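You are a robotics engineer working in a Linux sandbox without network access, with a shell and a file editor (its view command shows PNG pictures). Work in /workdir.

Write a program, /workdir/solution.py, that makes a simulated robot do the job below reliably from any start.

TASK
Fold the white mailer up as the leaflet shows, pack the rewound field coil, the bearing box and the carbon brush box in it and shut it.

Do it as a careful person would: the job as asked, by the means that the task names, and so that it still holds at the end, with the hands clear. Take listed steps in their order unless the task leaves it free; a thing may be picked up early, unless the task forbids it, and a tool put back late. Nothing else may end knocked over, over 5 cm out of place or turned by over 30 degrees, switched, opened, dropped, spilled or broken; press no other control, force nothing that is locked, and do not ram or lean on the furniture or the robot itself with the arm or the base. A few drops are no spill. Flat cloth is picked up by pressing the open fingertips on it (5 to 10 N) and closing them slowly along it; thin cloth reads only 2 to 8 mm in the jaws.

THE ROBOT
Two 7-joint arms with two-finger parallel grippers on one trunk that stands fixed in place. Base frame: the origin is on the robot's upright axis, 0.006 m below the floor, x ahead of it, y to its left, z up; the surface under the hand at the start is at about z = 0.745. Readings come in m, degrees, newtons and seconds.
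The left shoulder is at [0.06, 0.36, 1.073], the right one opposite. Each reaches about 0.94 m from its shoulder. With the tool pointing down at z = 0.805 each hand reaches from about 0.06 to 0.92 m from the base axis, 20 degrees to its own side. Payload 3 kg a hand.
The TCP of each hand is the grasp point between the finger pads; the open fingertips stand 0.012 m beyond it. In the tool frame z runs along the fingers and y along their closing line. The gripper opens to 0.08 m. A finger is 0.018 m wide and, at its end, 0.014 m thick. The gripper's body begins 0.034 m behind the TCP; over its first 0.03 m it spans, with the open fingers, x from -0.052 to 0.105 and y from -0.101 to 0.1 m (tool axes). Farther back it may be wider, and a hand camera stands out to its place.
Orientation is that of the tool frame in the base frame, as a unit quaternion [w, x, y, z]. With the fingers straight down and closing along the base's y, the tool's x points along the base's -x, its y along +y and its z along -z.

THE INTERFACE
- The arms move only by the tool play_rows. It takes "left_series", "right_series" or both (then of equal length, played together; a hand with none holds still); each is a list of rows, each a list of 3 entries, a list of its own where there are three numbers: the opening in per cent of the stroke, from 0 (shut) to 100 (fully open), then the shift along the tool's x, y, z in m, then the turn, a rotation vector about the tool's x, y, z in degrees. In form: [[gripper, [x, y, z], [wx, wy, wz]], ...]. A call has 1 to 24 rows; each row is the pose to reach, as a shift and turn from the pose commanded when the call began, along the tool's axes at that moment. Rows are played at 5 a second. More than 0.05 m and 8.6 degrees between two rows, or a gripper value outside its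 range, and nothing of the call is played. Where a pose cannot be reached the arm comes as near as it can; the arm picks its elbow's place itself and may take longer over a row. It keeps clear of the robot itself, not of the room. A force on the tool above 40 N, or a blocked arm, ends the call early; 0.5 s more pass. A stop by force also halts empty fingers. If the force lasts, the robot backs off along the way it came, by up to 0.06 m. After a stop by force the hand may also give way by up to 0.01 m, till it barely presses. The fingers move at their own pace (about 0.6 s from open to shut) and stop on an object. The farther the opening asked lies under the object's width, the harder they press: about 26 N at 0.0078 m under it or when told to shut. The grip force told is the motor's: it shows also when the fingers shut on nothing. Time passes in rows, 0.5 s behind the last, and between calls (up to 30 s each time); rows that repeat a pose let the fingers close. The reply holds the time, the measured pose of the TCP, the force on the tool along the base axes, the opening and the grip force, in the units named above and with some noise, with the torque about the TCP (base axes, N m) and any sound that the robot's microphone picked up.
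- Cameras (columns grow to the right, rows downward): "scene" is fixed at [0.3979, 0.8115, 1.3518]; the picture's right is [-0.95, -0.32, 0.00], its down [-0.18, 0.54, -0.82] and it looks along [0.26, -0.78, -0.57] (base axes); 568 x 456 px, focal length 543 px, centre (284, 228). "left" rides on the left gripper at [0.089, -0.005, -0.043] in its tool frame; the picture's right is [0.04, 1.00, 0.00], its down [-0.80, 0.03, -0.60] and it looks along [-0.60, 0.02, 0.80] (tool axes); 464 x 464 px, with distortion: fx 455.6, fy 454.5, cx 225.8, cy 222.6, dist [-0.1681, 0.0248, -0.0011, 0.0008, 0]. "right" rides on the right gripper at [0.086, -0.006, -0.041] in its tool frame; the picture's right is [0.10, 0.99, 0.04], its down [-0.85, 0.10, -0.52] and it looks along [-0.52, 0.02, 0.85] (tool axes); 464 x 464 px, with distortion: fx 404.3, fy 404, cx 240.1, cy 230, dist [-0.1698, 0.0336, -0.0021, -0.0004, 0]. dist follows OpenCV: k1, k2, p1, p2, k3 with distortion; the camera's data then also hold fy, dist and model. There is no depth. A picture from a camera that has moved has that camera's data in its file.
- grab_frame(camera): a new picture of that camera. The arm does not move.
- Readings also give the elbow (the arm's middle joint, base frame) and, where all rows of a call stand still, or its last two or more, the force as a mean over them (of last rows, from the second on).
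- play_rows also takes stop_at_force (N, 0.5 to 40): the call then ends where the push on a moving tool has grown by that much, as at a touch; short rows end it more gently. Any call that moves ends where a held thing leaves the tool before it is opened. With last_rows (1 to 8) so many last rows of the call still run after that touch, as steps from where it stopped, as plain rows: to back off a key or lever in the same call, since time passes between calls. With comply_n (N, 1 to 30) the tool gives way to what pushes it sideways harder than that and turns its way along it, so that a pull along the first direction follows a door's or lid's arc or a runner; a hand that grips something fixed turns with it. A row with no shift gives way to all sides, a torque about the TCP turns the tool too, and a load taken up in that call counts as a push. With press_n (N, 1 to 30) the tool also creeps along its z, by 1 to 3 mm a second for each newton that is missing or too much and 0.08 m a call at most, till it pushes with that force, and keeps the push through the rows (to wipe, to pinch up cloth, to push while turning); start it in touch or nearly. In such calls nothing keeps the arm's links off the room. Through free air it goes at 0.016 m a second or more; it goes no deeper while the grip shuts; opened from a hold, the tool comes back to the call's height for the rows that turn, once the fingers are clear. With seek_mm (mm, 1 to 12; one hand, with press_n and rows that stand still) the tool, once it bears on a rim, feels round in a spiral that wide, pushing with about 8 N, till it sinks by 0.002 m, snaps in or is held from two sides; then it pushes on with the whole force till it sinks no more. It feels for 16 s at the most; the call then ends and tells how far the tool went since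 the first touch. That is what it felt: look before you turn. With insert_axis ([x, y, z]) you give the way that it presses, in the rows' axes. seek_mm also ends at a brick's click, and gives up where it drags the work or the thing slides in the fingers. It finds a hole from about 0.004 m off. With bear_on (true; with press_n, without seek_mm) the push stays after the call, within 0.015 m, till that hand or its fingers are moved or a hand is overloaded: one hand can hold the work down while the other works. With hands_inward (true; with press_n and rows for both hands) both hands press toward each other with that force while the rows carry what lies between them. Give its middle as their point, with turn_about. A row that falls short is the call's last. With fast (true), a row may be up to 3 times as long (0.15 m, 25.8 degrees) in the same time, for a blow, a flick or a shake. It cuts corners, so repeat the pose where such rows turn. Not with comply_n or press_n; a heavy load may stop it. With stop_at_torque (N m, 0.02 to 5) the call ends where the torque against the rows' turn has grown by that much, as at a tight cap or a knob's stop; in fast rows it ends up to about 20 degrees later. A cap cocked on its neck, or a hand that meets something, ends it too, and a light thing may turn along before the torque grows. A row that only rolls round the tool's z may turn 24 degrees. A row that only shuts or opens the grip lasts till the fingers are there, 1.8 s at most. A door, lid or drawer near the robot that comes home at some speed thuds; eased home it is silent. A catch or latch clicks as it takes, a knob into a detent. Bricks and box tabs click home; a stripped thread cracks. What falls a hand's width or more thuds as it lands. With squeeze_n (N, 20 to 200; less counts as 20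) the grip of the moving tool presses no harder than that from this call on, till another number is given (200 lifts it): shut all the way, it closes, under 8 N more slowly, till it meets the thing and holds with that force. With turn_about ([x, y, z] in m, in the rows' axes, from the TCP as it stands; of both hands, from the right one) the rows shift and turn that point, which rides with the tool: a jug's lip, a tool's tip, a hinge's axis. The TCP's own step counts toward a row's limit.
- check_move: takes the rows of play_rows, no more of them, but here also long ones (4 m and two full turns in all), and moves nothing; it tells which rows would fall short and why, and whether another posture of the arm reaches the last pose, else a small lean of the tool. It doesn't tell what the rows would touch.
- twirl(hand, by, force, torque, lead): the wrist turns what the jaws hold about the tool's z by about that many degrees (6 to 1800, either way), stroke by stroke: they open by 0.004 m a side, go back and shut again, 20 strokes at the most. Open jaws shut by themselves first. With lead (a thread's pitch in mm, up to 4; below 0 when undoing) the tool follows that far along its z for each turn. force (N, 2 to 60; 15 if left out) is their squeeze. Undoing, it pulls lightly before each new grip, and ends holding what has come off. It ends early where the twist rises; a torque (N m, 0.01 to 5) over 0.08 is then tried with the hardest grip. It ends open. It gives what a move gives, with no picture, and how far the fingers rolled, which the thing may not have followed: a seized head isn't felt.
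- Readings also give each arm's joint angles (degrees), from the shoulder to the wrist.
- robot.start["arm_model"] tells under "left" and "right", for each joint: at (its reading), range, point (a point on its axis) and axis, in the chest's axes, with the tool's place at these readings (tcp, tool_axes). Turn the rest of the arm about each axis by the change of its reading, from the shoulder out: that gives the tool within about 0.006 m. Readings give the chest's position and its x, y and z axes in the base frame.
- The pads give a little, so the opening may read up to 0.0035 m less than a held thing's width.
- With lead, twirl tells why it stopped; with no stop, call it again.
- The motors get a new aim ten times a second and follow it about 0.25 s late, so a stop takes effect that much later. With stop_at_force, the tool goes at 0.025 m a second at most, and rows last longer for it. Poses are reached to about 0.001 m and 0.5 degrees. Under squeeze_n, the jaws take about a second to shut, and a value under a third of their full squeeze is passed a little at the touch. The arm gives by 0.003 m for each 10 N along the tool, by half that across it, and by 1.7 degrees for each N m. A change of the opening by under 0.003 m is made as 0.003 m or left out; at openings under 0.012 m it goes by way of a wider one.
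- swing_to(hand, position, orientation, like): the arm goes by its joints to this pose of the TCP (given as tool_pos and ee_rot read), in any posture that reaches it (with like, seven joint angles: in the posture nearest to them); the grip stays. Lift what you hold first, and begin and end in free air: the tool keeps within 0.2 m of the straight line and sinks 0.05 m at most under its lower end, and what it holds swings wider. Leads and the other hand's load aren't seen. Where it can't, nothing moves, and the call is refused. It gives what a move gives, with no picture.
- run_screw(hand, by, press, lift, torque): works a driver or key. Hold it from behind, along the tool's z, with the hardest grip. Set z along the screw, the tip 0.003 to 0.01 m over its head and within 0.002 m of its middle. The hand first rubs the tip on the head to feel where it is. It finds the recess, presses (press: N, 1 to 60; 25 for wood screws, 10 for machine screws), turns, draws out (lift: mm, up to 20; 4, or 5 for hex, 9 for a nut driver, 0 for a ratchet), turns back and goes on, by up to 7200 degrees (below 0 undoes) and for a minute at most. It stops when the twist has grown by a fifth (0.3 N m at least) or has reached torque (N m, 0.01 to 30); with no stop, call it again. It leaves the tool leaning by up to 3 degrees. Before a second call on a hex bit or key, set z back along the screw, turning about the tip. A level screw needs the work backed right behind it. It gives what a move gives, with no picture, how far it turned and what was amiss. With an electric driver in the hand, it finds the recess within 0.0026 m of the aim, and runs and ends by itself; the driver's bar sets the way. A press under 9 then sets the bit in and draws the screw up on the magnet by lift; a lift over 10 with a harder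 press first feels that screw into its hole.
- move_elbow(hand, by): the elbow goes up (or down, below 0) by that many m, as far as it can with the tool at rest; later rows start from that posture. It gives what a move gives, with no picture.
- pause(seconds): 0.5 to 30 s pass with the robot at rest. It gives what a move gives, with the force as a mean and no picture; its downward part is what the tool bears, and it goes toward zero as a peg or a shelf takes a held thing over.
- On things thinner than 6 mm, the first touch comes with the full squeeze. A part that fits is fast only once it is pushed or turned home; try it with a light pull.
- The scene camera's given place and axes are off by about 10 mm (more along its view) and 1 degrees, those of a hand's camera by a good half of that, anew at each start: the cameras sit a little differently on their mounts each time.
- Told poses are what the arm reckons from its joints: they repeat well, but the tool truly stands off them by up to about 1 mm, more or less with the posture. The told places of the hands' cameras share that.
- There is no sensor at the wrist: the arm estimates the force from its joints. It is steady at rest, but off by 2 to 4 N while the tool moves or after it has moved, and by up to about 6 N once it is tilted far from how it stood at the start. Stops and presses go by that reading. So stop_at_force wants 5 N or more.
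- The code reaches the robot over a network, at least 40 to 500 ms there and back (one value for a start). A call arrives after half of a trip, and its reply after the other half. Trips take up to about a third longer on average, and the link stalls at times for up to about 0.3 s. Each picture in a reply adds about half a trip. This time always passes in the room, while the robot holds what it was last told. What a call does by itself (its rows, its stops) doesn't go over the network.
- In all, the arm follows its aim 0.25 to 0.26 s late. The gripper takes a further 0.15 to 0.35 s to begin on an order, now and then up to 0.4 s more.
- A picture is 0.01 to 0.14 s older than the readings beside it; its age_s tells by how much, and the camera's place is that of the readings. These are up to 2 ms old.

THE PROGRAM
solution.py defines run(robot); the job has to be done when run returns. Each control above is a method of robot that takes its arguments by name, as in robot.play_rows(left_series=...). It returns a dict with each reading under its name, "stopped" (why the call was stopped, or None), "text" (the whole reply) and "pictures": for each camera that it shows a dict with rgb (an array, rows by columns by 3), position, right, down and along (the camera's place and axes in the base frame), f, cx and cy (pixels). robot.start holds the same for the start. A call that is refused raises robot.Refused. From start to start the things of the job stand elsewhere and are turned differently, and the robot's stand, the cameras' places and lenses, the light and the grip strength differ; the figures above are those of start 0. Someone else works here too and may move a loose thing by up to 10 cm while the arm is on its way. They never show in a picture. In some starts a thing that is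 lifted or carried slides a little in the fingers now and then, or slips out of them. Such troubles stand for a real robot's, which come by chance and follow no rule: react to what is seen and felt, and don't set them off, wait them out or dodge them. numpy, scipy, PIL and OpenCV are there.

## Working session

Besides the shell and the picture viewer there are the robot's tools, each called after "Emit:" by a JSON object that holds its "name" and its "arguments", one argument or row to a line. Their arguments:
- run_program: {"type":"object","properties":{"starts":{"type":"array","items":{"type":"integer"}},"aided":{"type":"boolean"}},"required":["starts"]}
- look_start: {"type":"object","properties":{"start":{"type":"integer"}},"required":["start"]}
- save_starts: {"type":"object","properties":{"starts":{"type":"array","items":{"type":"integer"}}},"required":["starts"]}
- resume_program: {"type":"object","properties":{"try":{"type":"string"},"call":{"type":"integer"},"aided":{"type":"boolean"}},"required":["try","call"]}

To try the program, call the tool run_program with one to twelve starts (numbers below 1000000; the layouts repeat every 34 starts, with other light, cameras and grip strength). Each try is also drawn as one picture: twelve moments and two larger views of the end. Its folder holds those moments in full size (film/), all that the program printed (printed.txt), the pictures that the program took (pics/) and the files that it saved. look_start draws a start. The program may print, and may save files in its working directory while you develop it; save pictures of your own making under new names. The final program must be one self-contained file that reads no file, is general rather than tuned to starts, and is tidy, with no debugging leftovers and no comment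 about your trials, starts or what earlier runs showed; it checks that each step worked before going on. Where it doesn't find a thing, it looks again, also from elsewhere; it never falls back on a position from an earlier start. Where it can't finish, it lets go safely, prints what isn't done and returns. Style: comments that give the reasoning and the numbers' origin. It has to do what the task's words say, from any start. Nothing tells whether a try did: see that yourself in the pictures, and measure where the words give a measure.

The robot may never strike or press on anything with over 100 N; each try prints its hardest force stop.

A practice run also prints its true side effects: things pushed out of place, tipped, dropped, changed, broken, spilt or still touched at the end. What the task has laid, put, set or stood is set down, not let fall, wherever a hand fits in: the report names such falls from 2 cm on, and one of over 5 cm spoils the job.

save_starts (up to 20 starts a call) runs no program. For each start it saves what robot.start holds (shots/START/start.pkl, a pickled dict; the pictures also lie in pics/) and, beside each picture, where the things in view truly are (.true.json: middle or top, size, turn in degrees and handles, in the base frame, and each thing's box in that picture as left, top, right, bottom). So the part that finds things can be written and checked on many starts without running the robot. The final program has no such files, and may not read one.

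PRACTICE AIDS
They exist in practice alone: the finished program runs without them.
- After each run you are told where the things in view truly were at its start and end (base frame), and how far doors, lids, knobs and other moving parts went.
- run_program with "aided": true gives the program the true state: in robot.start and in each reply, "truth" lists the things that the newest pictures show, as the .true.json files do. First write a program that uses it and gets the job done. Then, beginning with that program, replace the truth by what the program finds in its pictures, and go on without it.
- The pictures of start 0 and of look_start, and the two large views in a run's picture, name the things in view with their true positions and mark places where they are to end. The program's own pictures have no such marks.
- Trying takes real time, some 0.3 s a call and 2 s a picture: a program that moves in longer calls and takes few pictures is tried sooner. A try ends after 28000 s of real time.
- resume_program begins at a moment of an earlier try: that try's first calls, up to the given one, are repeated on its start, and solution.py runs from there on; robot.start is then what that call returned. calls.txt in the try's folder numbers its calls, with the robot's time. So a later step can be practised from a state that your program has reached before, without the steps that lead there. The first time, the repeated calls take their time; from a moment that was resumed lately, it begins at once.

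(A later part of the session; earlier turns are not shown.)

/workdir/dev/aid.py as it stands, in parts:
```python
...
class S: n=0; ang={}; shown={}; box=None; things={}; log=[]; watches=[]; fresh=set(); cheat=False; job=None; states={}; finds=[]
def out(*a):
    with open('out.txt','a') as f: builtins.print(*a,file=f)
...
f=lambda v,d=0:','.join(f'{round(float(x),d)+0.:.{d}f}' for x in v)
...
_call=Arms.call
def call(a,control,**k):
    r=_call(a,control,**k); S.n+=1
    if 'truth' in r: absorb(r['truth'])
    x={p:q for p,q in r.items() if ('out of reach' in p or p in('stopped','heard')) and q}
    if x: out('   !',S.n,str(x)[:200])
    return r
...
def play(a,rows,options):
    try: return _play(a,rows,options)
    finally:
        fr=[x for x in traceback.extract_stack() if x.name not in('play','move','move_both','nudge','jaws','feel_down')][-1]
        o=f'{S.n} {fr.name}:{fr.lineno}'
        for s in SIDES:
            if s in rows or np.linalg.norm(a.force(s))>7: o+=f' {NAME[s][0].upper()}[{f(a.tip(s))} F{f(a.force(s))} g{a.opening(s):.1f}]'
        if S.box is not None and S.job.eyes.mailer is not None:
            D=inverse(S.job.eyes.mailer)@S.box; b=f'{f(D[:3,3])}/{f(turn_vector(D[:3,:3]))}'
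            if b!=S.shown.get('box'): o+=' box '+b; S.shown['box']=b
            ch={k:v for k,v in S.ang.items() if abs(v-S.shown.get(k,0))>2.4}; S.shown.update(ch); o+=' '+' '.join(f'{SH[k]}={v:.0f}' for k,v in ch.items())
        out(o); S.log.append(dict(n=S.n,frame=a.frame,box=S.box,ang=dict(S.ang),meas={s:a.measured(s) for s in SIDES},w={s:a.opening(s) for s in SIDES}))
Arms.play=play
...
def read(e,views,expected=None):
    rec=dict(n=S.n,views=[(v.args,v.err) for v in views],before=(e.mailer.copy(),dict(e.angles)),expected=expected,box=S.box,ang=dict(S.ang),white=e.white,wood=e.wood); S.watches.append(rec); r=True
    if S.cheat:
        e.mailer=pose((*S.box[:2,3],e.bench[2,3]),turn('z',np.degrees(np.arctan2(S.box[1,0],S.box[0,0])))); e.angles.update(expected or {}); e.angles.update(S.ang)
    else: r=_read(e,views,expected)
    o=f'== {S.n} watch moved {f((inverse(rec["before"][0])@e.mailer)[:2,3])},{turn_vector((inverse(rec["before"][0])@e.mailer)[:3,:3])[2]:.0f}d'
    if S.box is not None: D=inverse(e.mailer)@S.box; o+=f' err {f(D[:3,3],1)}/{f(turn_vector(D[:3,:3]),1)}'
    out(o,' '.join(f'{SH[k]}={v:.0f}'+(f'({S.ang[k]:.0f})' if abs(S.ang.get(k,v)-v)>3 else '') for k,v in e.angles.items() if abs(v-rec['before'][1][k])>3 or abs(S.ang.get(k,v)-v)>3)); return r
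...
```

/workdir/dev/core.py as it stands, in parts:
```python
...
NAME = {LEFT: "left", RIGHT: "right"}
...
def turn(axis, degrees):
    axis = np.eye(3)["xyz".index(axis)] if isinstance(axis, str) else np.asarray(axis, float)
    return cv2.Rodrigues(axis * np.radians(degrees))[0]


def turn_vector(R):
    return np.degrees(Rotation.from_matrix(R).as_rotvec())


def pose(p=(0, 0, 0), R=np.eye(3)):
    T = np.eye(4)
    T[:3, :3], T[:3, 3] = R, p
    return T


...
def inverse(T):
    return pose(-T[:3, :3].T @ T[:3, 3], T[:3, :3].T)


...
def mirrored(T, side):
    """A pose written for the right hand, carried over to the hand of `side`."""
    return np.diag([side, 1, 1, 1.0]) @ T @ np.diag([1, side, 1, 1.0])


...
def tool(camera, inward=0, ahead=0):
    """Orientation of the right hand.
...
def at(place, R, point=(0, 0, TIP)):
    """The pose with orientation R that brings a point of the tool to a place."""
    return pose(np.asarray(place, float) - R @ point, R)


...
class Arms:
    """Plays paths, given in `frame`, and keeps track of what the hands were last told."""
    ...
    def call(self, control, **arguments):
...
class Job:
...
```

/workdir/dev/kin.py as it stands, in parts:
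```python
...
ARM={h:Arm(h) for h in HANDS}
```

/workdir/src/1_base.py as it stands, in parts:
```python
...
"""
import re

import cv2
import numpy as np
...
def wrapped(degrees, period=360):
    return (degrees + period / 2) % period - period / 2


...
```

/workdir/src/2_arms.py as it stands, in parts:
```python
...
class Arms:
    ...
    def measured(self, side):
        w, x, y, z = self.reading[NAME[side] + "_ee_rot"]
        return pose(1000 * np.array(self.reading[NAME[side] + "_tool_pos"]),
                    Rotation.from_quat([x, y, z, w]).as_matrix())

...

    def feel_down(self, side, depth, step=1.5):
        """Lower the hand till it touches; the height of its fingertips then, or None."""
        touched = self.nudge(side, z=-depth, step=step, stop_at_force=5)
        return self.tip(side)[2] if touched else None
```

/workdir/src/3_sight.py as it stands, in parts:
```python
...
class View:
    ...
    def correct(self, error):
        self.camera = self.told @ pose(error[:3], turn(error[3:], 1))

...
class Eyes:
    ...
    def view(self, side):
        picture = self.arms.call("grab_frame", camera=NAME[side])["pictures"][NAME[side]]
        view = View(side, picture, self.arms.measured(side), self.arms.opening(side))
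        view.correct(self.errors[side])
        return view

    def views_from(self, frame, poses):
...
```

Emit:
{"name": "run_program", "arguments": {
  "starts": [23],
  "aided": true
}}

```text
start 23: the program ran to its end; ended at 150 s after 81 calls; force stops 0; side effects: none; picture: runs/043_start23/film.png
truly, at the start (base frame, m): white mailer middle [0.564, 0.174, 0.751], turned 113.0 degrees; rewound field coil middle [0.597, -0.23, 0.758], turned -149.0 degrees; white mailer inside top [0.56, 0.173, 0.752], turned 113.0 degrees; carbon brush box middle [0.38, -0.117, 0.758], turned -14.0 degrees; white mailer left lid wing middle [0.435, 0.001, 0.751], turned to -0.0 degrees (shut 90.0, open 0.0); white mailer left back ear middle [0.526, 0.026, 0.751], turned to -0.0 degrees (shut 90.0, open 0.0); white mailer left inner wall middle [0.641, -0.01, 0.751], turned to -0.0 degrees (shut 90.0, open 0.0); white mailer left wall top middle [0.627, 0.022, 0.751], turned to -0.0 degrees (shut 90.0, open 0.0); white mailer left outer wall middle [0.614, 0.054, 0.751], turned to -0.0 degrees (shut 90.0, open 0.0); white mailer right wall top middle [0.5, 0.326, 0.751], turned to -0.0 degrees (shut 90.0, open 0.0); white mailer right front ear middle [0.601, 0.323, 0.751], turned to -0.0 degrees (shut 90.0, open 0.0); white mailer right outer wall middle [0.514, 0.294, 0.751], turned to -0.0 degrees (shut 90.0, open 0.0); white mailer right inner wall middle [0.487, 0.358, 0.751], turned to -0.0 degrees (shut 90.0, open 0.0); white mailer lid middle [0.394, 0.103, 0.751], turned to -0.0 degrees (shut 90.0, open 0.0); white mailer back wall middle [0.478, 0.138, 0.751], turned to -0.0 degrees (shut 90.0, open 0.0); white mailer tuck flap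 middle [0.313, 0.069, 0.751], turned to 0.0 degrees (shut 90.0, open 0.0)
truly, at the end (base frame, m): white mailer middle [0.377, 0.004, 0.751], turned -91.0 degrees; rewound field coil middle [0.599, -0.332, 0.758], turned -180.0 degrees; white mailer inside top [0.381, 0.004, 0.752], turned -91.0 degrees; bearing box middle [0.393, 0.496, 0.757], turned 56.0 degrees; carbon brush box middle [0.389, -0.411, 0.758], turned 0.0 degrees; white mailer left front ear middle [0.288, 0.129, 0.751], turned to 0.3 degrees (shut 90.0, open 0.0); white mailer left wall top middle [0.381, 0.169, 0.751], turned to 0.0 degrees (shut 90.0, open 0.0); white mailer left inner wall middle [0.381, 0.204, 0.751], turned to 0.0 degrees (shut 90.0, open 0.0); white mailer left outer wall middle [0.38, 0.134, 0.751], turned to -0.0 degrees (shut 90.0, open 0.0); white mailer front wall middle [0.285, 0.006, 0.751], turned to -0.0 degrees (shut 90.0, open 0.0); white mailer left back ear middle [0.471, 0.125, 0.751], turned to 0.3 degrees (shut 90.0, open 0.0); white mailer back wall middle [0.47, 0.003, 0.751], turned to -0.0 degrees (shut 90.0, open 0.0); white mailer left lid wing middle [0.565, 0.111, 0.751], turned to 0.1 degrees (shut 90.0, open 0.0); white mailer right front ear middle [0.283, -0.116, 0.751], turned to 0.2 degrees (shut 90.0, open 0.0); white mailer right outer wall middle [0.375, -0.126, 0.751], turned to 0.0 degrees (shut 90.0, open 0.0); white mailer lid middle [0.562, 0.001, 0.751], turned to 0.0 degrees (shut 90.0, open 0.0)
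truly, parts that move: white mailer left lid wing turns from 90 (shut) to 0 (open) degrees: -0 at the start, -0 to 0.1 on the way, 0.1 at the end; white mailer left back ear turns from 90 (shut) to 0 (open) degrees: -0 at the start, -0 to 0.5 on the way, 0.3 at the end; white mailer left inner wall turns from 90 (shut) to 0 (open) degrees: -0 at the start, -0 to -0 on the way, 0 at the end; white mailer left wall top turns from 90 (shut) to 0 (open) degrees: -0 at the start, -0 to -0 on the way, 0 at the end; white mailer left outer wall turns from 90 (shut) to 0 (open) degrees: -0 at the start, -0 to -0 on the way, -0 at the end; white mailer right wall top turns from 90 (shut) to 0 (open) degrees: -0 at the start, -0 to -0 on the way, 0 at the end; white mailer right front ear turns from 90 (shut) to 0 (open) degrees: -0 at the start, -0 to 0.2 on the way, 0.2 at the end; white mailer right outer wall turns from 90 (shut) to 0 (open) degrees: -0 at the start, -0 to -0 on the way, 0 at the end
laying the blank square, attempt 1: left hand out of reach, approached as far as the arm can
while letting go: left hand out of reach, approached as far as the arm can
laying the blank square, attempt 2: left hand out of reach, approached as far as the arm can
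while letting go: left hand out of reach, approached as far as the arm can
laying the blank square, attempt 3: left hand out of reach, approached as far as the arm can
while letting go: left hand out of reach, approached as far as the arm can
laying the blank square, attempt 4: left hand out of reach, approached as far as the arm can
while letting go: left hand out of reach, approached as far as the arm can
Not done: laying the blank square, and all that comes after it.
```

```bash
cd /workdir && ./last | grep -v "views_from\|set_down\|pick_up\|park\|look_at\|as was asked"
```

```text
/workdir/runs/043_start23/
== 9 calibrate at -173,561,-157d err -0.3,-3.2,4.5/0.5
10 feel_bench:636 L[-420,400,318 F0,0,-1 g80.0] R[76,520,40 F0,1,1 g0.0] box 0,-3,4/0,0,0 
11 feel_bench:637 R[76,521,4 F-1,0,1 g0.0] 
12 feel_bench:638 R[76,520,64 F-1,0,-1 g0.0] 
== 12 calibrate at -173,561,-157d err 0.3,-3.1,0.3/0.1
== 14 look field 228,593,121 err -2,-4,0d
== 26 look box -495,391,56 err 1,-2,0d
== 28 look brush 115,378,76 err -2,-2,-0d
== 41 calibrate at -170,563,-158d err 3.1,-2.7,0.3/0.6
42 slide_blank:661 L[-373,577,7 F1,0,0 g0.0] R[32,548,7 F-1,1,0 g0.0] box 4,-3,0/0,0,0 
43 slide_blank:665 L[-372,578,0 F0,-1,0 g0.0] 
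44 slide_blank:669 L[-372,578,1 F0,0,0 g0.0] 
45 slide_blank:665 R[32,548,0 F-1,1,1 g0.0] 
46 slide_blank:669 R[32,548,1 F-1,0,0 g0.0] 
47 slide_blank:670 L[-357,571,1 F0,0,-2 g0.0] R[17,554,1 F1,0,0 g0.0] box 1,-1,0/0,0,0 
49 slide_blank:675 L[-135,264,2 F-1,-2,0 g0.0] R[9,596,1 F0,-1,0 g0.0] box -50,161,0/0,0,69 
50 slide_blank:676 L[-140,258,50 F0,0,-1 g0.0] R[16,603,50 F-1,1,-1 g0.0] 
== 53 calibrate at -59,431,-89d err -2.1,-3.8,0.3/0.6
54 slide_blank:661 L[-155,603,7 F-1,-1,1 g0.0] R[37,259,7 F0,0,0 g0.0] box -2,-3,0/0,0,0 
55 slide_blank:665 L[-154,602,0 F0,-1,1 g0.0] 
56 slide_blank:669 L[-155,604,1 F0,-1,1 g0.0] 
57 slide_blank:665 R[37,259,-3 F0,0,2 g0.0] 
58 slide_blank:669 R[37,259,1 F-1,1,-2 g0.0] 
59 slide_blank:670 L[-143,592,1 F-1,1,-1 g0.0] R[24,271,1 F0,0,-1 g0.0] 
61 slide_blank:675 L[-172,301,1 F-1,-1,0 g0.0] R[163,449,1 F1,0,0 g0.0] box 55,53,0/0,0,87 
   ! 62 {'left hand out of reach, approached as far as the arm can': "row 3 (row 3: the arm would meet the robot's body; short by 0.014 m and 0.0 degrees)"}
62 slide_blank:676 L[-177,295,19 F0,0,0 g0.0] R[169,455,33 F-1,0,-1 g0.0] 
## laying the blank square, attempt 1: left hand out of reach, approached as far as the arm can
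63 let_go:1032 L[-178,295,19 F0,0,0 g15.0] 
   ! 64 {'left hand out of reach, approached as far as the arm can': "row 1 (row 1: the arm would meet the robot's body; short by 0.01 m and 0.0 degrees)"}
64 let_go:1032 L[-178,295,19 F0,0,0 g15.0] 
## while letting go: left hand out of reach, approached as far as the arm can
65 let_go:1032 R[169,455,33 F-1,0,-1 g15.0] 
66 let_go:1032 R[169,455,104 F0,0,-1 g15.0] 
   ! 67 {'left hand out of reach, approached as far as the arm can': "row 1 (row 1: the arm would meet the robot's body; short by 0.036 m and 0.0 degrees)"}
## laying the blank square, attempt 2: left hand out of reach, approached as far as the arm can
68 let_go:1032 L[-178,295,19 F0,0,0 g80.0] 
   ! 69 {'left hand out of reach, approached as far as the arm can': "row 1 (row 1: the arm would meet the robot's body; short by 0.01 m and 0.0 degrees)"}
69 let_go:1032 L[-178,295,19 F0,0,0 g80.0] 
## while letting go: left hand out of reach, approached as far as the arm can
70 let_go:1032 R[169,455,128 F-1,0,-1 g79.6] 
71 let_go:1032 R[168,455,198 F0,-1,0 g79.6] 
   ! 72 {'left hand out of reach, approached as far as the arm can': "row 1 (row 1: the arm would meet the robot's body; short by 0.036 m and 0.0 degrees)"}
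## laying the blank square, attempt 3: left hand out of reach, approached as far as the arm can
73 let_go:1032 L[-178,295,19 F-1,0,0 g80.0] 
   ! 74 {'left hand out of reach, approached as far as the arm can': "row 1 (row 1: the arm would meet the robot's body; short by 0.01 m and 0.0 degrees)"}
74 let_go:1032 L[-178,295,19 F-1,0,0 g80.0] 
## while letting go: left hand out of reach, approached as far as the arm can
75 let_go:1032 R[169,455,209 F0,1,-2 g79.6] 
76 let_go:1032 R[169,455,279 F0,0,-1 g79.6] 
   ! 77 {'left hand out of reach, approached as far as the arm can': "row 1 (row 1: the arm would meet the robot's body; short by 0.036 m and 0.0 degrees)"}
## laying the blank square, attempt 4: left hand out of reach, approached as far as the arm can
78 let_go:1032 L[-178,295,19 F0,-1,0 g80.0] 
   ! 79 {'left hand out of reach, approached as far as the arm can': "row 1 (row 1: the arm would meet the robot's body; short by 0.01 m and 0.0 degrees)"}
79 let_go:1032 L[-178,295,19 F0,-1,0 g80.0] 
## while letting go: left hand out of reach, approached as far as the arm can
80 let_go:1032 R[169,455,279 F0,0,-2 g79.6] 
81 let_go:1032 R[169,455,349 F-1,-1,-1 g79.6] 
## Not done: laying the blank square, and all that comes after it.
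```

```bash
cd /workdir && cat dev/kin.py | head -60; sed -n 60,64p runs/043_start23/calls.txt | cut -c1-300; ls runs/043_start23/film
```

```text
from lib import *
AM=pickle.load(open('/workdir/shots/0/start.pkl','rb'))['arm_model']
CH=np.array([0,0,1073.])
def _rod(a,t):
    K=np.array([[0,-a[2],a[1]],[a[2],0,-a[0]],[-a[1],a[0],0]]); return np.eye(3)+np.sin(t)*K+(1-np.cos(t))*K@K
class Arm:
    def __init__(s,h):
        m=AM[h]; s.q0=np.array(m['at']); s.lim=np.array(m['range']); s.P=np.array(m['point'])*1000+CH; s.A=np.array([unit(a) for a in m['axis']])
        ax=np.array(m['tool_axes']); s.T0=pose(np.array(m['tcp'])*1000+CH,aim(ax[2],ax[0]))
    def fk(s,q):
        T=np.eye(4); P=[];A=[]
        for i in range(7):
            P.append(app(T,s.P[i])); A.append(T[:3,:3]@s.A[i])
            R=_rod(s.A[i],np.radians(q[i]-s.q0[i])); T=T@pose(s.P[i]-R@s.P[i],R)
        return T@s.T0,np.array(P),np.array(A)
    def ik(s,T,q,it=30,null=0.0):
        q=np.array(q,float)
        for k in range(it):
            X,P,A=s.fk(q); e=np.r_[(T[:3,3]-X[:3,3])/1000,.3*np.radians(rotvec(T[:3,:3]@X[:3,:3].T))]
            if np.linalg.norm(e)<1e-5 and k>0: break
            J=np.vstack([np.cross(A,(X[:3,3]-P)/1000).T,.3*A.T]); w=np.ones(7)
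            for _ in range(3):
                Jw=J*w; Ji=Jw.T@np.linalg.inv(Jw@Jw.T+1e-5*np.eye(6)); d=np.degrees(Ji@e)*w
                if null and k==0:
                    g=np.clip(s.lim[:,0]+25-q,0,None)-np.clip(q-s.lim[:,1]+25,0,None); d+=w*((np.eye(7)-Ji@Jw)@(g*null))
                bad=((q+d>s.lim[:,1])&(q>=s.lim[:,1]-1e-6))|((q+d<s.lim[:,0])&(q<=s.lim[:,0]+1e-6))
                if not bad.any(): break
                w[bad]=0
            d*=min(1,10/max(1e-9,abs(d).max())); q=np.clip(q+d,s.lim[:,0],s.lim[:,1])
        return q,np.linalg.norm(e)*1000
    def follow(s,T,q,null=0.0):
        X=s.fk(q)[0]; D=inv(X)@T; n=int(max(np.linalg.norm(D[:3,3])/30,np.linalg.norm(rotvec(D[:3,:3]))/8))+1
        for i in range(n): q,e=s.ik(blend(X,T,(i+1)/n),q,null=null)
        return q,e
ARM={h:Arm(h) for h in HANDS}
60 120.3 s play_rows
61 123.2 s play_rows
62 124.4 s play_rows
63 125.9 s play_rows
64 126.7 s play_rows
00_0s.png
01_16s.png
02_31s.png
03_45s.png
04_56s.png
05_71s.png
06_83s.png
07_96s.png
08_113s.png
09_127s.png
10_141s.png
11_150s.png
```

View /workdir/runs/043_start23/film.png

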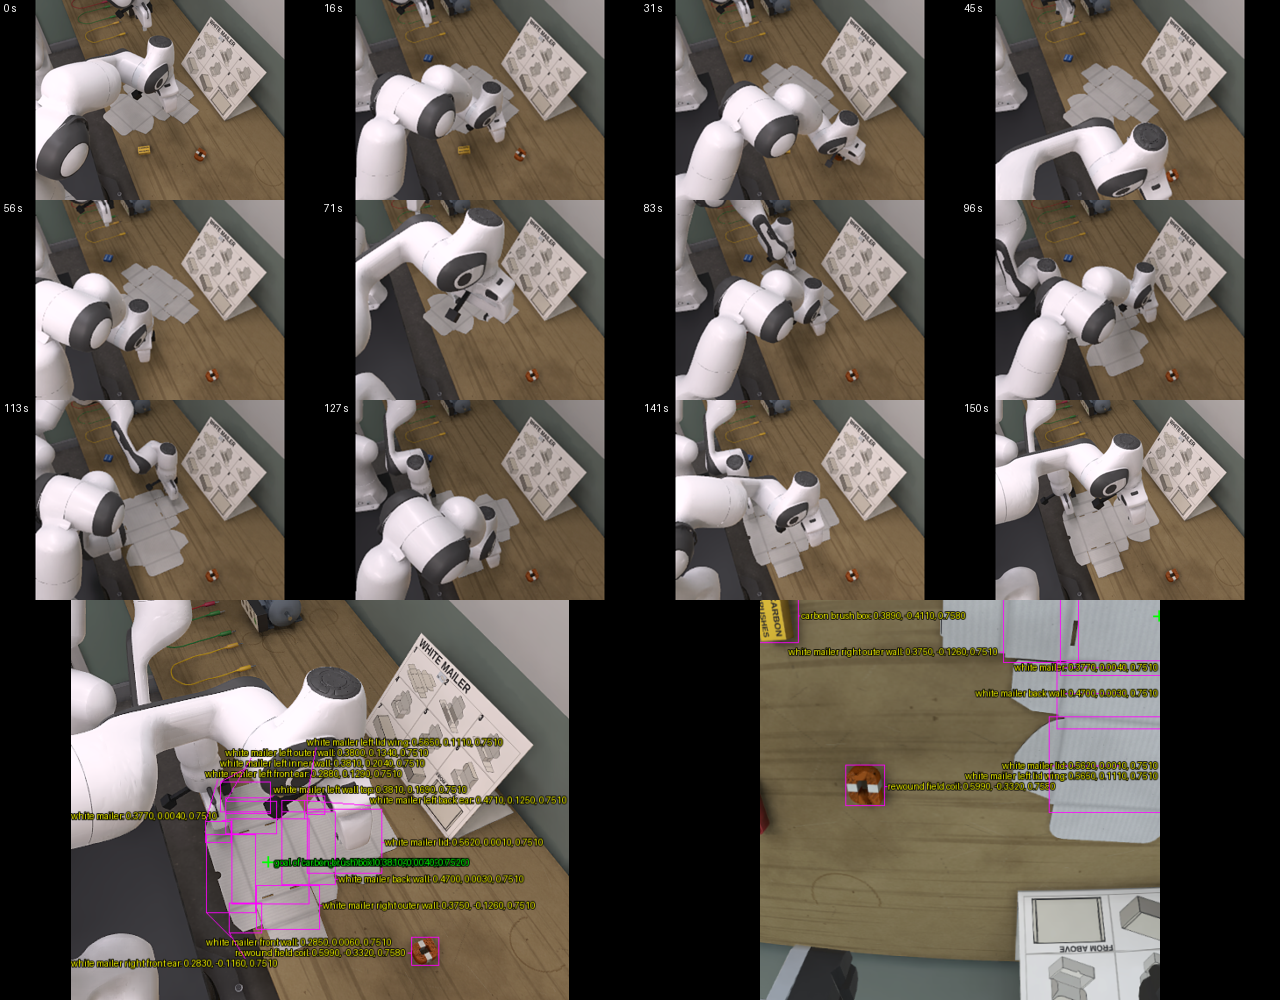

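```bash
cd /workdir && cat > solution.py <<'E'
import sys; sys.path.insert(0,'/workdir/dev')
from core import *
import aid
def run(robot):
    a=Arms(robot); a.frame=pose((0,0,745),turn('z',-90)); first=True
    for s in SIDES:
      for R,tag in ((tool(90),'90'),(tool(90,0,-15),'90,-15'),(tool(130),'130'),(tool(45),'45'),(tool(0),'0'),(tool(55,-8,35),'front'),(tool(90,0,35),'90,35'),(tool(120,0,35),'120,35')):
        o=f'{s} {tag:7}'
        for x in (60,180,360):
            o+=f' |x{x}:'
            for z in (0,100,220,300):
                ys=np.arange(480,135,-15); D=[inverse(a.told[s])@a.frame@mirrored(at((x,y,z),R),s) for y in ys]
                r=robot.check_move(**{NAME[s]+'_series':[[0,(d[:3,3]/1000).tolist(),turn_vector(d[:3,:3]).tolist()] for d in D]})
                if first: aid.out(r['text'][:400]); first=False
                m=re.search(r'rows? (\d+)',r['text']); o+=f" {ys[int(m.group(1))-1] if m else 0}{'b' if 'body' in r['text'][:250] else ''}"
        aid.out(o)
E
```

```text
(no output)
```

Emit:
{"name": "run_program", "arguments": {
  "starts": [23],
  "aided": true
}}

```text
start 23: the program ran to its end; ended at 9 s after 192 calls; force stops 0; side effects: none; picture: runs/044_start23/film.png
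truly, at the start (base frame, m): white mailer middle [0.564, 0.174, 0.751], turned 113.0 degrees; rewound field coil middle [0.597, -0.23, 0.758], turned -149.0 degrees; white mailer inside top [0.56, 0.173, 0.752], turned 113.0 degrees; carbon brush box middle [0.38, -0.117, 0.758], turned -14.0 degrees; white mailer left lid wing middle [0.435, 0.001, 0.751], turned to -0.0 degrees (shut 90.0, open 0.0); white mailer left back ear middle [0.526, 0.026, 0.751], turned to -0.0 degrees (shut 90.0, open 0.0); white mailer left inner wall middle [0.641, -0.01, 0.751], turned to -0.0 degrees (shut 90.0, open 0.0); white mailer left wall top middle [0.627, 0.022, 0.751], turned to -0.0 degrees (shut 90.0, open 0.0); white mailer left outer wall middle [0.614, 0.054, 0.751], turned to -0.0 degrees (shut 90.0, open 0.0); white mailer right wall top middle [0.5, 0.326, 0.751], turned to -0.0 degrees (shut 90.0, open 0.0); white mailer right front ear middle [0.601, 0.323, 0.751], turned to -0.0 degrees (shut 90.0, open 0.0); white mailer right outer wall middle [0.514, 0.294, 0.751], turned to -0.0 degrees (shut 90.0, open 0.0); white mailer right inner wall middle [0.487, 0.358, 0.751], turned to -0.0 degrees (shut 90.0, open 0.0); white mailer lid middle [0.394, 0.103, 0.751], turned to -0.0 degrees (shut 90.0, open 0.0); white mailer back wall middle [0.478, 0.138, 0.751], turned to -0.0 degrees (shut 90.0, open 0.0); white mailer tuck flap middle [0.313, 0.069, 0.751], turned to 0.0 degrees (shut 90.0, open 0.0)
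truly, at the end (base frame, m): white mailer middle [0.564, 0.174, 0.751], turned 113.0 degrees; rewound field coil middle [0.597, -0.23, 0.758], turned -149.0 degrees; white mailer inside top [0.56, 0.173, 0.752], turned 113.0 degrees; carbon brush box middle [0.38, -0.117, 0.758], turned -14.0 degrees; white mailer left lid wing middle [0.435, 0.001, 0.751], turned to -0.0 degrees (shut 90.0, open 0.0); white mailer left back ear middle [0.526, 0.026, 0.751], turned to -0.0 degrees (shut 90.0, open 0.0); white mailer left inner wall middle [0.641, -0.01, 0.751], turned to -0.0 degrees (shut 90.0, open 0.0); white mailer left wall top middle [0.627, 0.022, 0.751], turned to -0.0 degrees (shut 90.0, open 0.0); white mailer left outer wall middle [0.614, 0.054, 0.751], turned to -0.0 degrees (shut 90.0, open 0.0); white mailer right wall top middle [0.5, 0.326, 0.751], turned to -0.0 degrees (shut 90.0, open 0.0); white mailer right front ear middle [0.601, 0.323, 0.751], turned to -0.0 degrees (shut 90.0, open 0.0); white mailer right outer wall middle [0.514, 0.294, 0.751], turned to -0.0 degrees (shut 90.0, open 0.0); white mailer right inner wall middle [0.487, 0.358, 0.751], turned to -0.0 degrees (shut 90.0, open 0.0); white mailer lid middle [0.394, 0.103, 0.751], turned to -0.0 degrees (shut 90.0, open 0.0); white mailer back wall middle [0.478, 0.138, 0.751], turned to -0.0 degrees (shut 90.0, open 0.0); white mailer tuck flap middle [0.313, 0.069, 0.751], turned to 0.0 degrees (shut 90.0, open 0.0)
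truly, parts that move: white mailer left lid wing turns from 90 (shut) to 0 (open) degrees: -0 at the start, -0 to -0 on the way, -0 at the end; white mailer left back ear turns from 90 (shut) to 0 (open) degrees: -0 at the start, -0 to -0 on the way, -0 at the end; white mailer left inner wall turns from 90 (shut) to 0 (open) degrees: -0 at the start, -0 to -0 on the way, -0 at the end; white mailer left wall top turns from 90 (shut) to 0 (open) degrees: -0 at the start, -0 to -0 on the way, -0 at the end; white mailer left outer wall turns from 90 (shut) to 0 (open) degrees: -0 at the start, -0 to -0 on the way, -0 at the end; white mailer right wall top turns from 90 (shut) to 0 (open) degrees: -0 at the start, -0 to -0 on the way, -0 at the end; white mailer right front ear turns from 90 (shut) to 0 (open) degrees: -0 at the start, -0 to -0 on the way, -0 at the end; white mailer right outer wall turns from 90 (shut) to 0 (open) degrees: -0 at the start, -0 to -0 on the way, -0 at the end
```

```bash
cd /workdir && ./last
```

```text
/workdir/runs/044_start23/
every row is in reach
-1 90      |x60: 0 480 480 480 |x180: 0 240 180 0 |x360: 255 315 270 225b
-1 90,-15  |x60: 150b 480 480 480 |x180: 150b 180 0 0 |x360: 225b 255 240b 165b
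-1 130     |x60: 0 480 480 435 |x180: 150 240 180 0 |x360: 225b 315 270 210b
-1 45      |x60: 0 480 480 0 |x180: 150 240 180 0 |x360: 225b 315 270 210b
-1 0       |x60: 0 480 480 0 |x180: 0 240 180 0 |x360: 255b 315 285b 225b
-1 front   |x60: 240b 0 480 480 |x180: 240b 285 315b 0 |x360: 300 330 405 390b
-1 90,35   |x60: 270b 0 0 0 |x180: 270b 270b 345b 225b |x360: 360 375b 405 390
-1 120,35  |x60: 195b 0 0 480 |x180: 195b 255b 345 300 |x360: 345 375b 405 390
1 90      |x60: 0 0 0 0 |x180: 0 240 180 0 |x360: 255 315 270 225b
1 90,-15  |x60: 150b 0 0 0 |x180: 150b 180 0 0 |x360: 225b 255 240b 165b
1 130     |x60: 0 0 0 0 |x180: 165 240 180 0 |x360: 225b 315 270 225b
1 45      |x60: 0 0 0 0 |x180: 165b 240 180 0 |x360: 225b 315 270 210b
1 0       |x60: 0 0 0 0 |x180: 0 240 180 0 |x360: 255 315 285b 225b
1 front   |x60: 240b 0 0 0 |x180: 240b 285b 315b 0 |x360: 300 330 405 390b
1 90,35   |x60: 270b 0 0 0 |x180: 270b 270b 345b 225b |x360: 360 375b 405 390
1 120,35  |x60: 255b 0 0 0 |x180: 195b 270b 345 300 |x360: 345 360b 405 390
```

```bash
cd /workdir && sed -i "s/w={s:a.opening(s) for s in SIDES}))/w={s:a.opening(s) for s in SIDES},q={s:a.reading[NAME[s]+'_joint angles'] for s in SIDES}))/; s/    if x: out('   !',S.n,str(x)\[:200\])/    if x and 'as was asked' not in str(x): out('   !',S.n,str(x)[:200],*([f(r[NAME[s]+'_joint angles']) for s in SIDES] if 'reach' in str(x) else []))/" dev/aid.py; cat > solution.py <<'E'
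import sys; sys.path.insert(0,'/workdir/dev')
from core import *
import aid
def run(robot):
    j=Job(robot); a=j.arms; a.frame=pose((0,0,749),turn('z',-90)); s=-1
    Q=lambda:aid.out([aid.f(a.reading[NAME[s]+'_joint angles']) for s in SIDES],a.reading['left_elbow'])
    def chk(x,y,z,R=tool(90)):
        d=inverse(a.told[s])@a.frame@mirrored(at((x,y,z),R),s)
        aid.out(x,y,z,robot.check_move(**{NAME[s]+'_series':[[0,(d[:3,3]/1000).tolist(),turn_vector(d[:3,:3]).tolist()]]})['text'][:400])
    Q(); chk(177,295,100); chk(177,320,100); chk(177,295,100,tool(90,0,-15))
    for by in (.05,):
        try: aid.out(a.call('move_elbow',hand='left',by=by)['text'][:100])
        except Setback as e: aid.out(e)
        Q(); chk(177,295,100)
E
python3 -c "
import sys; sys.path.insert(0,'dev')
from kin import *
print(ARM['left'].lim.T, ARM['left'].P)"
```

```text
[[-164.  -99. -164.    6. -164.  -33. -209.]
 [ 164.   99.  164.  174.  164.  179.  119.]] [[  60.   360.  1073. ]
 [  60.   360.  1073. ]
 [  48.8  361.6 1388.8]
 [ 129.7  346.  1391.8]
 [ 487.6  277.4 1245.1]
 [ 487.6  277.4 1245.1]
 [ 573.9  261.  1138. ]]
```

Emit:
{"name": "resume_program", "arguments": {
  "try": "043_start23",
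  "call": 61,
  "aided": true
}}

```text
start 23: the program ran to its end; ended at 125 s after 5 calls; force stops 0; side effects: mb box left front ear is still touched; mb box right back ear is still touched; picture: runs/045_start23/film.png
truly, at the start (base frame, m): white mailer middle [0.564, 0.174, 0.751], turned 113.0 degrees; rewound field coil middle [0.597, -0.23, 0.758], turned -149.0 degrees; white mailer inside top [0.56, 0.173, 0.752], turned 113.0 degrees; carbon brush box middle [0.38, -0.117, 0.758], turned -14.0 degrees; white mailer left lid wing middle [0.435, 0.001, 0.751], turned to -0.0 degrees (shut 90.0, open 0.0); white mailer left back ear middle [0.526, 0.026, 0.751], turned to -0.0 degrees (shut 90.0, open 0.0); white mailer left inner wall middle [0.641, -0.01, 0.751], turned to -0.0 degrees (shut 90.0, open 0.0); white mailer left wall top middle [0.627, 0.022, 0.751], turned to -0.0 degrees (shut 90.0, open 0.0); white mailer left outer wall middle [0.614, 0.054, 0.751], turned to -0.0 degrees (shut 90.0, open 0.0); white mailer right wall top middle [0.5, 0.326, 0.751], turned to -0.0 degrees (shut 90.0, open 0.0); white mailer right front ear middle [0.601, 0.323, 0.751], turned to -0.0 degrees (shut 90.0, open 0.0); white mailer right outer wall middle [0.514, 0.294, 0.751], turned to -0.0 degrees (shut 90.0, open 0.0); white mailer right inner wall middle [0.487, 0.358, 0.751], turned to -0.0 degrees (shut 90.0, open 0.0); white mailer lid middle [0.394, 0.103, 0.751], turned to -0.0 degrees (shut 90.0, open 0.0); white mailer back wall middle [0.478, 0.138, 0.751], turned to -0.0 degrees (shut 90.0, open 0.0); white mailer tuck flap middle [0.313, 0.069, 0.751], turned to 0.0 degrees (shut 90.0, open 0.0)
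truly, at the end (base frame, m): white mailer middle [0.377, 0.004, 0.751], turned -91.0 degrees; rewound field coil middle [0.599, -0.332, 0.758], turned -180.0 degrees; bearing box middle [0.393, 0.496, 0.757], turned 56.0 degrees; white mailer left front ear middle [0.288, 0.129, 0.751], turned to 0.1 degrees (shut 90.0, open 0.0); white mailer right back ear middle [0.466, -0.12, 0.751], turned to 0.6 degrees (shut 90.0, open 0.0); white mailer right wall top middle [0.374, -0.16, 0.751], turned to 0.0 degrees (shut 90.0, open 0.0); white mailer left wall top middle [0.38, 0.169, 0.751], turned to 0.0 degrees (shut 90.0, open 0.0); white mailer right inner wall middle [0.373, -0.195, 0.751], turned to 0.0 degrees (shut 90.0, open 0.0); white mailer right outer wall middle [0.374, -0.125, 0.751], turned to 0.0 degrees (shut 90.0, open 0.0); white mailer left inner wall middle [0.381, 0.204, 0.751], turned to 0.0 degrees (shut 90.0, open 0.0); white mailer left outer wall middle [0.38, 0.134, 0.751], turned to 0.0 degrees (shut 90.0, open 0.0); white mailer right lid wing middle [0.56, -0.11, 0.751], turned to 0.0 degrees (shut 90.0, open 0.0); white mailer front wall middle [0.284, 0.006, 0.751], turned to -0.0 degrees (shut 90.0, open 0.0); white mailer back wall middle [0.47, 0.003, 0.751], turned to -0.0 degrees (shut 90.0, open 0.0); white mailer right front ear middle [0.283, -0.116, 0.751], turned to 0.2 degrees (shut 90.0, open 0.0); white mailer lid middle [0.561, 0.001, 0.751], turned to 0.0 degrees (shut 90.0, open 0.0)
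truly, parts that move: white mailer left lid wing turns from 90 (shut) to 0 (open) degrees: -0 at the start, -0 to 0.1 on the way, 0.1 at the end; white mailer left back ear turns from 90 (shut) to 0 (open) degrees: -0 at the start, -0 to 0.5 on the way, 0.3 at the end; white mailer left inner wall turns from 90 (shut) to 0 (open) degrees: -0 at the start, -0 to -0 on the way, 0 at the end; white mailer left wall top turns from 90 (shut) to 0 (open) degrees: -0 at the start, -0 to -0 on the way, 0 at the end; white mailer left outer wall turns from 90 (shut) to 0 (open) degrees: -0 at the start, -0 to -0 on the way, 0 at the end; white mailer right wall top turns from 90 (shut) to 0 (open) degrees: -0 at the start, -0 to -0 on the way, 0 at the end; white mailer right front ear turns from 90 (shut) to 0 (open) degrees: -0 at the start, -0 to 0.2 on the way, 0.2 at the end; white mailer right outer wall turns from 90 (shut) to 0 (open) degrees: -0 at the start, -0 to -0 on the way, 0 at the end
```

```bash
cd /workdir && ./last
```

```text
/workdir/runs/045_start23/
['138,-35,-123,159,-90,29,100', '2,25,18,145,-34,14,52'] [0.2689, 0.455, 1.306]
177 295 100 left hand would fall short: row 1 (row 1: the arm would meet the robot's body; short by 0.076 m and 0.0 degrees; another posture of the arm reaches the last pose)
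177 320 100 left hand would fall short: row 1 (row 1: the arm would meet the robot's body; short by 0.071 m and 0.0 degrees; another posture of the arm reaches the last pose)
177 295 100 left hand would fall short: row 1 (row 1: the arm would meet the robot's body; short by 0.071 m and 10.0 degrees; another posture of the arm reaches the last pose)
time_s: 124.7
left_tool_pos: [0.3012, 0.1715, 0.7621]
left_ee_rot: [-0.001, 0.0, 1.0, 0.0]
left_wris
['163,-22,-144,160,-81,13,98', '2,25,18,145,-34,14,52'] [0.2469, 0.366, 1.3409]
177 295 100 left hand would fall short: row 1 (row 1: the arm would meet the robot's body; short by 0.07 m and 0.0 degrees; another posture of the arm reaches the last pose)
```

```bash
cd /workdir && python3 - <<'E'
p='/workdir/src/2_arms.py'; s=open(p).read()
s=s.replace('''    def feel_down(''','''    def unwind(self, side):
        """Over many moves the first and third joint wind up against each other, till the arm is in
        its own way.  With the hand in free air, this brings the elbow back over the shoulder."""
        joints = self.reading[NAME[side] + "_joint angles"]
        if abs(joints[2]) > 30:
            x, y, z, w = Rotation.from_matrix(self.told[side][:3, :3]).as_quat().tolist()
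            like = [wrapped(joints[0] + joints[2]), 0, 0, joints[3], 0, 45, joints[6]]
            with suppress(Setback):
                self.call("swing_to", hand=NAME[side], position=(self.told[side][:3, 3] / 1000).tolist(),
                          orientation=[w, x, y, z], like=[float(angle) for angle in like])
            self.told = {side: self.measured(side) for side in SIDES}

    def feel_down(''')
open(p,'w').write(s)
p='/workdir/src/1_base.py'; s=open(p).read()
s=s.replace("import re\n","import re\nfrom contextlib import suppress\n")
open(p,'w').write(s)
p='/workdir/src/3_sight.py'; s=open(p).read()
s=s.replace('''        view.correct(self.errors[side])
        return view''','''        view.correct(self.errors[side])
        self.arms.unwind(side)   # pictures are taken from free air
        return view''')
open(p,'w').write(s)
p='/workdir/dev/aid.py'; s=open(p).read()
s=s.replace("    r=_call(a,control,**k); S.n+=1\n","""    old=a.reading; r=_call(a,control,**k); S.n+=1
    if control=='swing_to': h=k['hand']; out('   ~',S.n,h,f(old[h+'_joint angles']),'>',f(r[h+'_joint angles']),f(1000*(np.array(r[h+'_tool_pos'])-k['position']),1))
""")
open(p,'w').write(s)
E
./full
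```

```text
(no output)
```

Emit:
{"name": "run_program", "arguments": {
  "starts": [23],
  "aided": true
}}

```text
start 23: the program ran to its end; ended at 166 s after 90 calls; force stops 0; side effects: none; picture: runs/046_start23/film.png
truly, at the start (base frame, m): white mailer middle [0.564, 0.174, 0.751], turned 113.0 degrees; rewound field coil middle [0.597, -0.23, 0.758], turned -149.0 degrees; white mailer inside top [0.56, 0.173, 0.752], turned 113.0 degrees; carbon brush box middle [0.38, -0.117, 0.758], turned -14.0 degrees; white mailer left lid wing middle [0.435, 0.001, 0.751], turned to -0.0 degrees (shut 90.0, open 0.0); white mailer left back ear middle [0.526, 0.026, 0.751], turned to -0.0 degrees (shut 90.0, open 0.0); white mailer left inner wall middle [0.641, -0.01, 0.751], turned to -0.0 degrees (shut 90.0, open 0.0); white mailer left wall top middle [0.627, 0.022, 0.751], turned to -0.0 degrees (shut 90.0, open 0.0); white mailer left outer wall middle [0.614, 0.054, 0.751], turned to -0.0 degrees (shut 90.0, open 0.0); white mailer right wall top middle [0.5, 0.326, 0.751], turned to -0.0 degrees (shut 90.0, open 0.0); white mailer right front ear middle [0.601, 0.323, 0.751], turned to -0.0 degrees (shut 90.0, open 0.0); white mailer right outer wall middle [0.514, 0.294, 0.751], turned to -0.0 degrees (shut 90.0, open 0.0); white mailer right inner wall middle [0.487, 0.358, 0.751], turned to -0.0 degrees (shut 90.0, open 0.0); white mailer lid middle [0.394, 0.103, 0.751], turned to -0.0 degrees (shut 90.0, open 0.0); white mailer back wall middle [0.478, 0.138, 0.751], turned to -0.0 degrees (shut 90.0, open 0.0); white mailer tuck flap middle [0.313, 0.069, 0.751], turned to 0.0 degrees (shut 90.0, open 0.0)
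truly, at the end (base frame, m): white mailer middle [0.382, 0.003, 0.751], turned -90.0 degrees; rewound field coil middle [0.608, -0.331, 0.758], turned -180.0 degrees; white mailer inside top [0.386, 0.003, 0.752], turned -90.0 degrees; bearing box middle [0.393, 0.496, 0.757], turned 56.0 degrees; carbon brush box middle [0.409, -0.411, 0.758], turned 0.0 degrees; white mailer back wall middle [0.475, 0.002, 0.751], turned to 0.0 degrees (shut 90.0, open 0.0); white mailer right back ear middle [0.473, -0.12, 0.751], turned to 0.4 degrees (shut 90.0, open 0.0); white mailer right outer wall middle [0.381, -0.127, 0.751], turned to 0.0 degrees (shut 90.0, open 0.0); white mailer lid middle [0.566, 0.002, 0.751], turned to -0.0 degrees (shut 90.0, open 0.0); white mailer front wall middle [0.289, 0.004, 0.751], turned to 0.0 degrees (shut 90.0, open 0.0); white mailer right lid wing middle [0.566, -0.109, 0.751], turned to 0.0 degrees (shut 90.0, open 0.0); white mailer left front ear middle [0.291, 0.126, 0.751], turned to 0.2 degrees (shut 90.0, open 0.0); white mailer right wall top middle [0.381, -0.162, 0.751], turned to -0.0 degrees (shut 90.0, open 0.0); white mailer left back ear middle [0.474, 0.125, 0.751], turned to 0.4 degrees (shut 90.0, open 0.0); white mailer right inner wall middle [0.38, -0.196, 0.751], turned to 0.1 degrees (shut 90.0, open 0.0); white mailer right front ear middle [0.289, -0.119, 0.751], turned to 0.1 degrees (shut 90.0, open 0.0)
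truly, parts that move: white mailer left lid wing turns from 90 (shut) to 0 (open) degrees: -0 at the start, -0 to 0.1 on the way, 0.1 at the end; white mailer left back ear turns from 90 (shut) to 0 (open) degrees: -0 at the start, -0 to 0.9 on the way, 0.4 at the end; white mailer left inner wall turns from 90 (shut) to 0 (open) degrees: -0 at the start, -0 to -0 on the way, 0 at the end; white mailer left wall top turns from 90 (shut) to 0 (open) degrees: -0 at the start, -0 to -0 on the way, -0 at the end; white mailer left outer wall turns from 90 (shut) to 0 (open) degrees: -0 at the start, -0 to -0 on the way, 0 at the end; white mailer right wall top turns from 90 (shut) to 0 (open) degrees: -0 at the start, -0 to -0 on the way, -0 at the end; white mailer right front ear turns from 90 (shut) to 0 (open) degrees: -0 at the start, -0 to 0.1 on the way, 0.1 at the end; white mailer right outer wall turns from 90 (shut) to 0 (open) degrees: -0 at the start, -0 to -0 on the way, 0 at the end
front, attempt 1: left hand out of reach, approached as far as the arm can
Not done: front, and all that comes after it.
```

```bash
cd /workdir && ./last | grep -v "views_from\|set_down\|pick_up\|park\|look_at\|slide_b\|feel_b"
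```

```text
/workdir/runs/046_start23/
== 9 calibrate at -173,561,-157d err -0.3,-3.4,4.5/0.5
== 12 calibrate at -173,561,-157d err 0.3,-3.2,0.3/0.1
== 14 look field 228,593,121 err -2,-4,0d
== 26 look box -496,391,56 err 0,-2,0d
== 28 look brush 114,378,76 err -3,-2,-0d
== 41 calibrate at -170,563,-158d err 3.3,-2.7,0.3/0.6
   ~ 53 left 82,-51,-38,122,-24,105,16 > 21,-34,-2,124,1,97,-16 0.2,-0.4,-0.3
== 54 calibrate at -58,430,-89d err -2.0,-3.7,0.3/0.5
   ~ 66 left 71,-45,-34,123,-18,101,9 > 21,-34,-2,124,1,97,-16 -0.1,-0.3,-0.2
== 67 calibrate at 0,378,-1d err -3.1,-0.3,0.3/0.7
   ~ 71 right 2,-85,40,163,50,95,39 > 48,-64,9,168,15,68,74 0.2,-0.1,0.5
   ~ 78 right 77,-32,-45,140,-24,66,-38 > 26,-22,1,141,0,62,-58 -0.5,-0.1,0.1
== 78 calibrate at -2,377,-1d err -0.8,1.2,0.3/0.7
== 81 watch moved -1,1,0d err 0.0,0.0,0.3/0.0,0.0,0.0 
82 fold_front:778 L[-54,-148,92 F0,0,-2 g0.0] R[45,26,100 F-1,0,0 g80.0] box 0,0,0/0,0,0 
83 press_down:748 R[45,26,15 F-3,1,0 g80.0] 
84 press_down:749 R[45,26,9 F4,-5,26 g79.8] 
85 fold_front:780 L[-53,-148,8 F2,-1,-2 g0.0] R[45,26,9 F4,-5,27 g79.8] 
   ! 86 {'left hand out of reach, approached as far as the arm can': "row 2 (row 2: the arm would meet the robot's body; short by 0.004 m and 0.0 degrees)"} -37,-42,124,162,-14,2,72 26,40,8,111,20,70,20
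86 fold_front:781 L[-53,-148,1 F2,0,1 g0.0] R[45,26,9 F4,-5,27 g79.8] 
## front, attempt 1: left hand out of reach, approached as far as the arm can
87 let_go:1046 L[-53,-148,1 F1,-1,-1 g15.0] R[45,26,9 F4,-5,27 g79.8] 
88 let_go:1046 L[-43,-188,57 F1,-1,-1 g15.0] R[45,26,9 F4,-5,27 g79.8] 
89 let_go:1046 R[45,26,9 F4,-5,27 g79.8] 
90 let_go:1046 R[45,76,50 F-1,1,0 g80.0] box 0,3,0/0,0,0 
## Not done: front, and all that comes after it.
```

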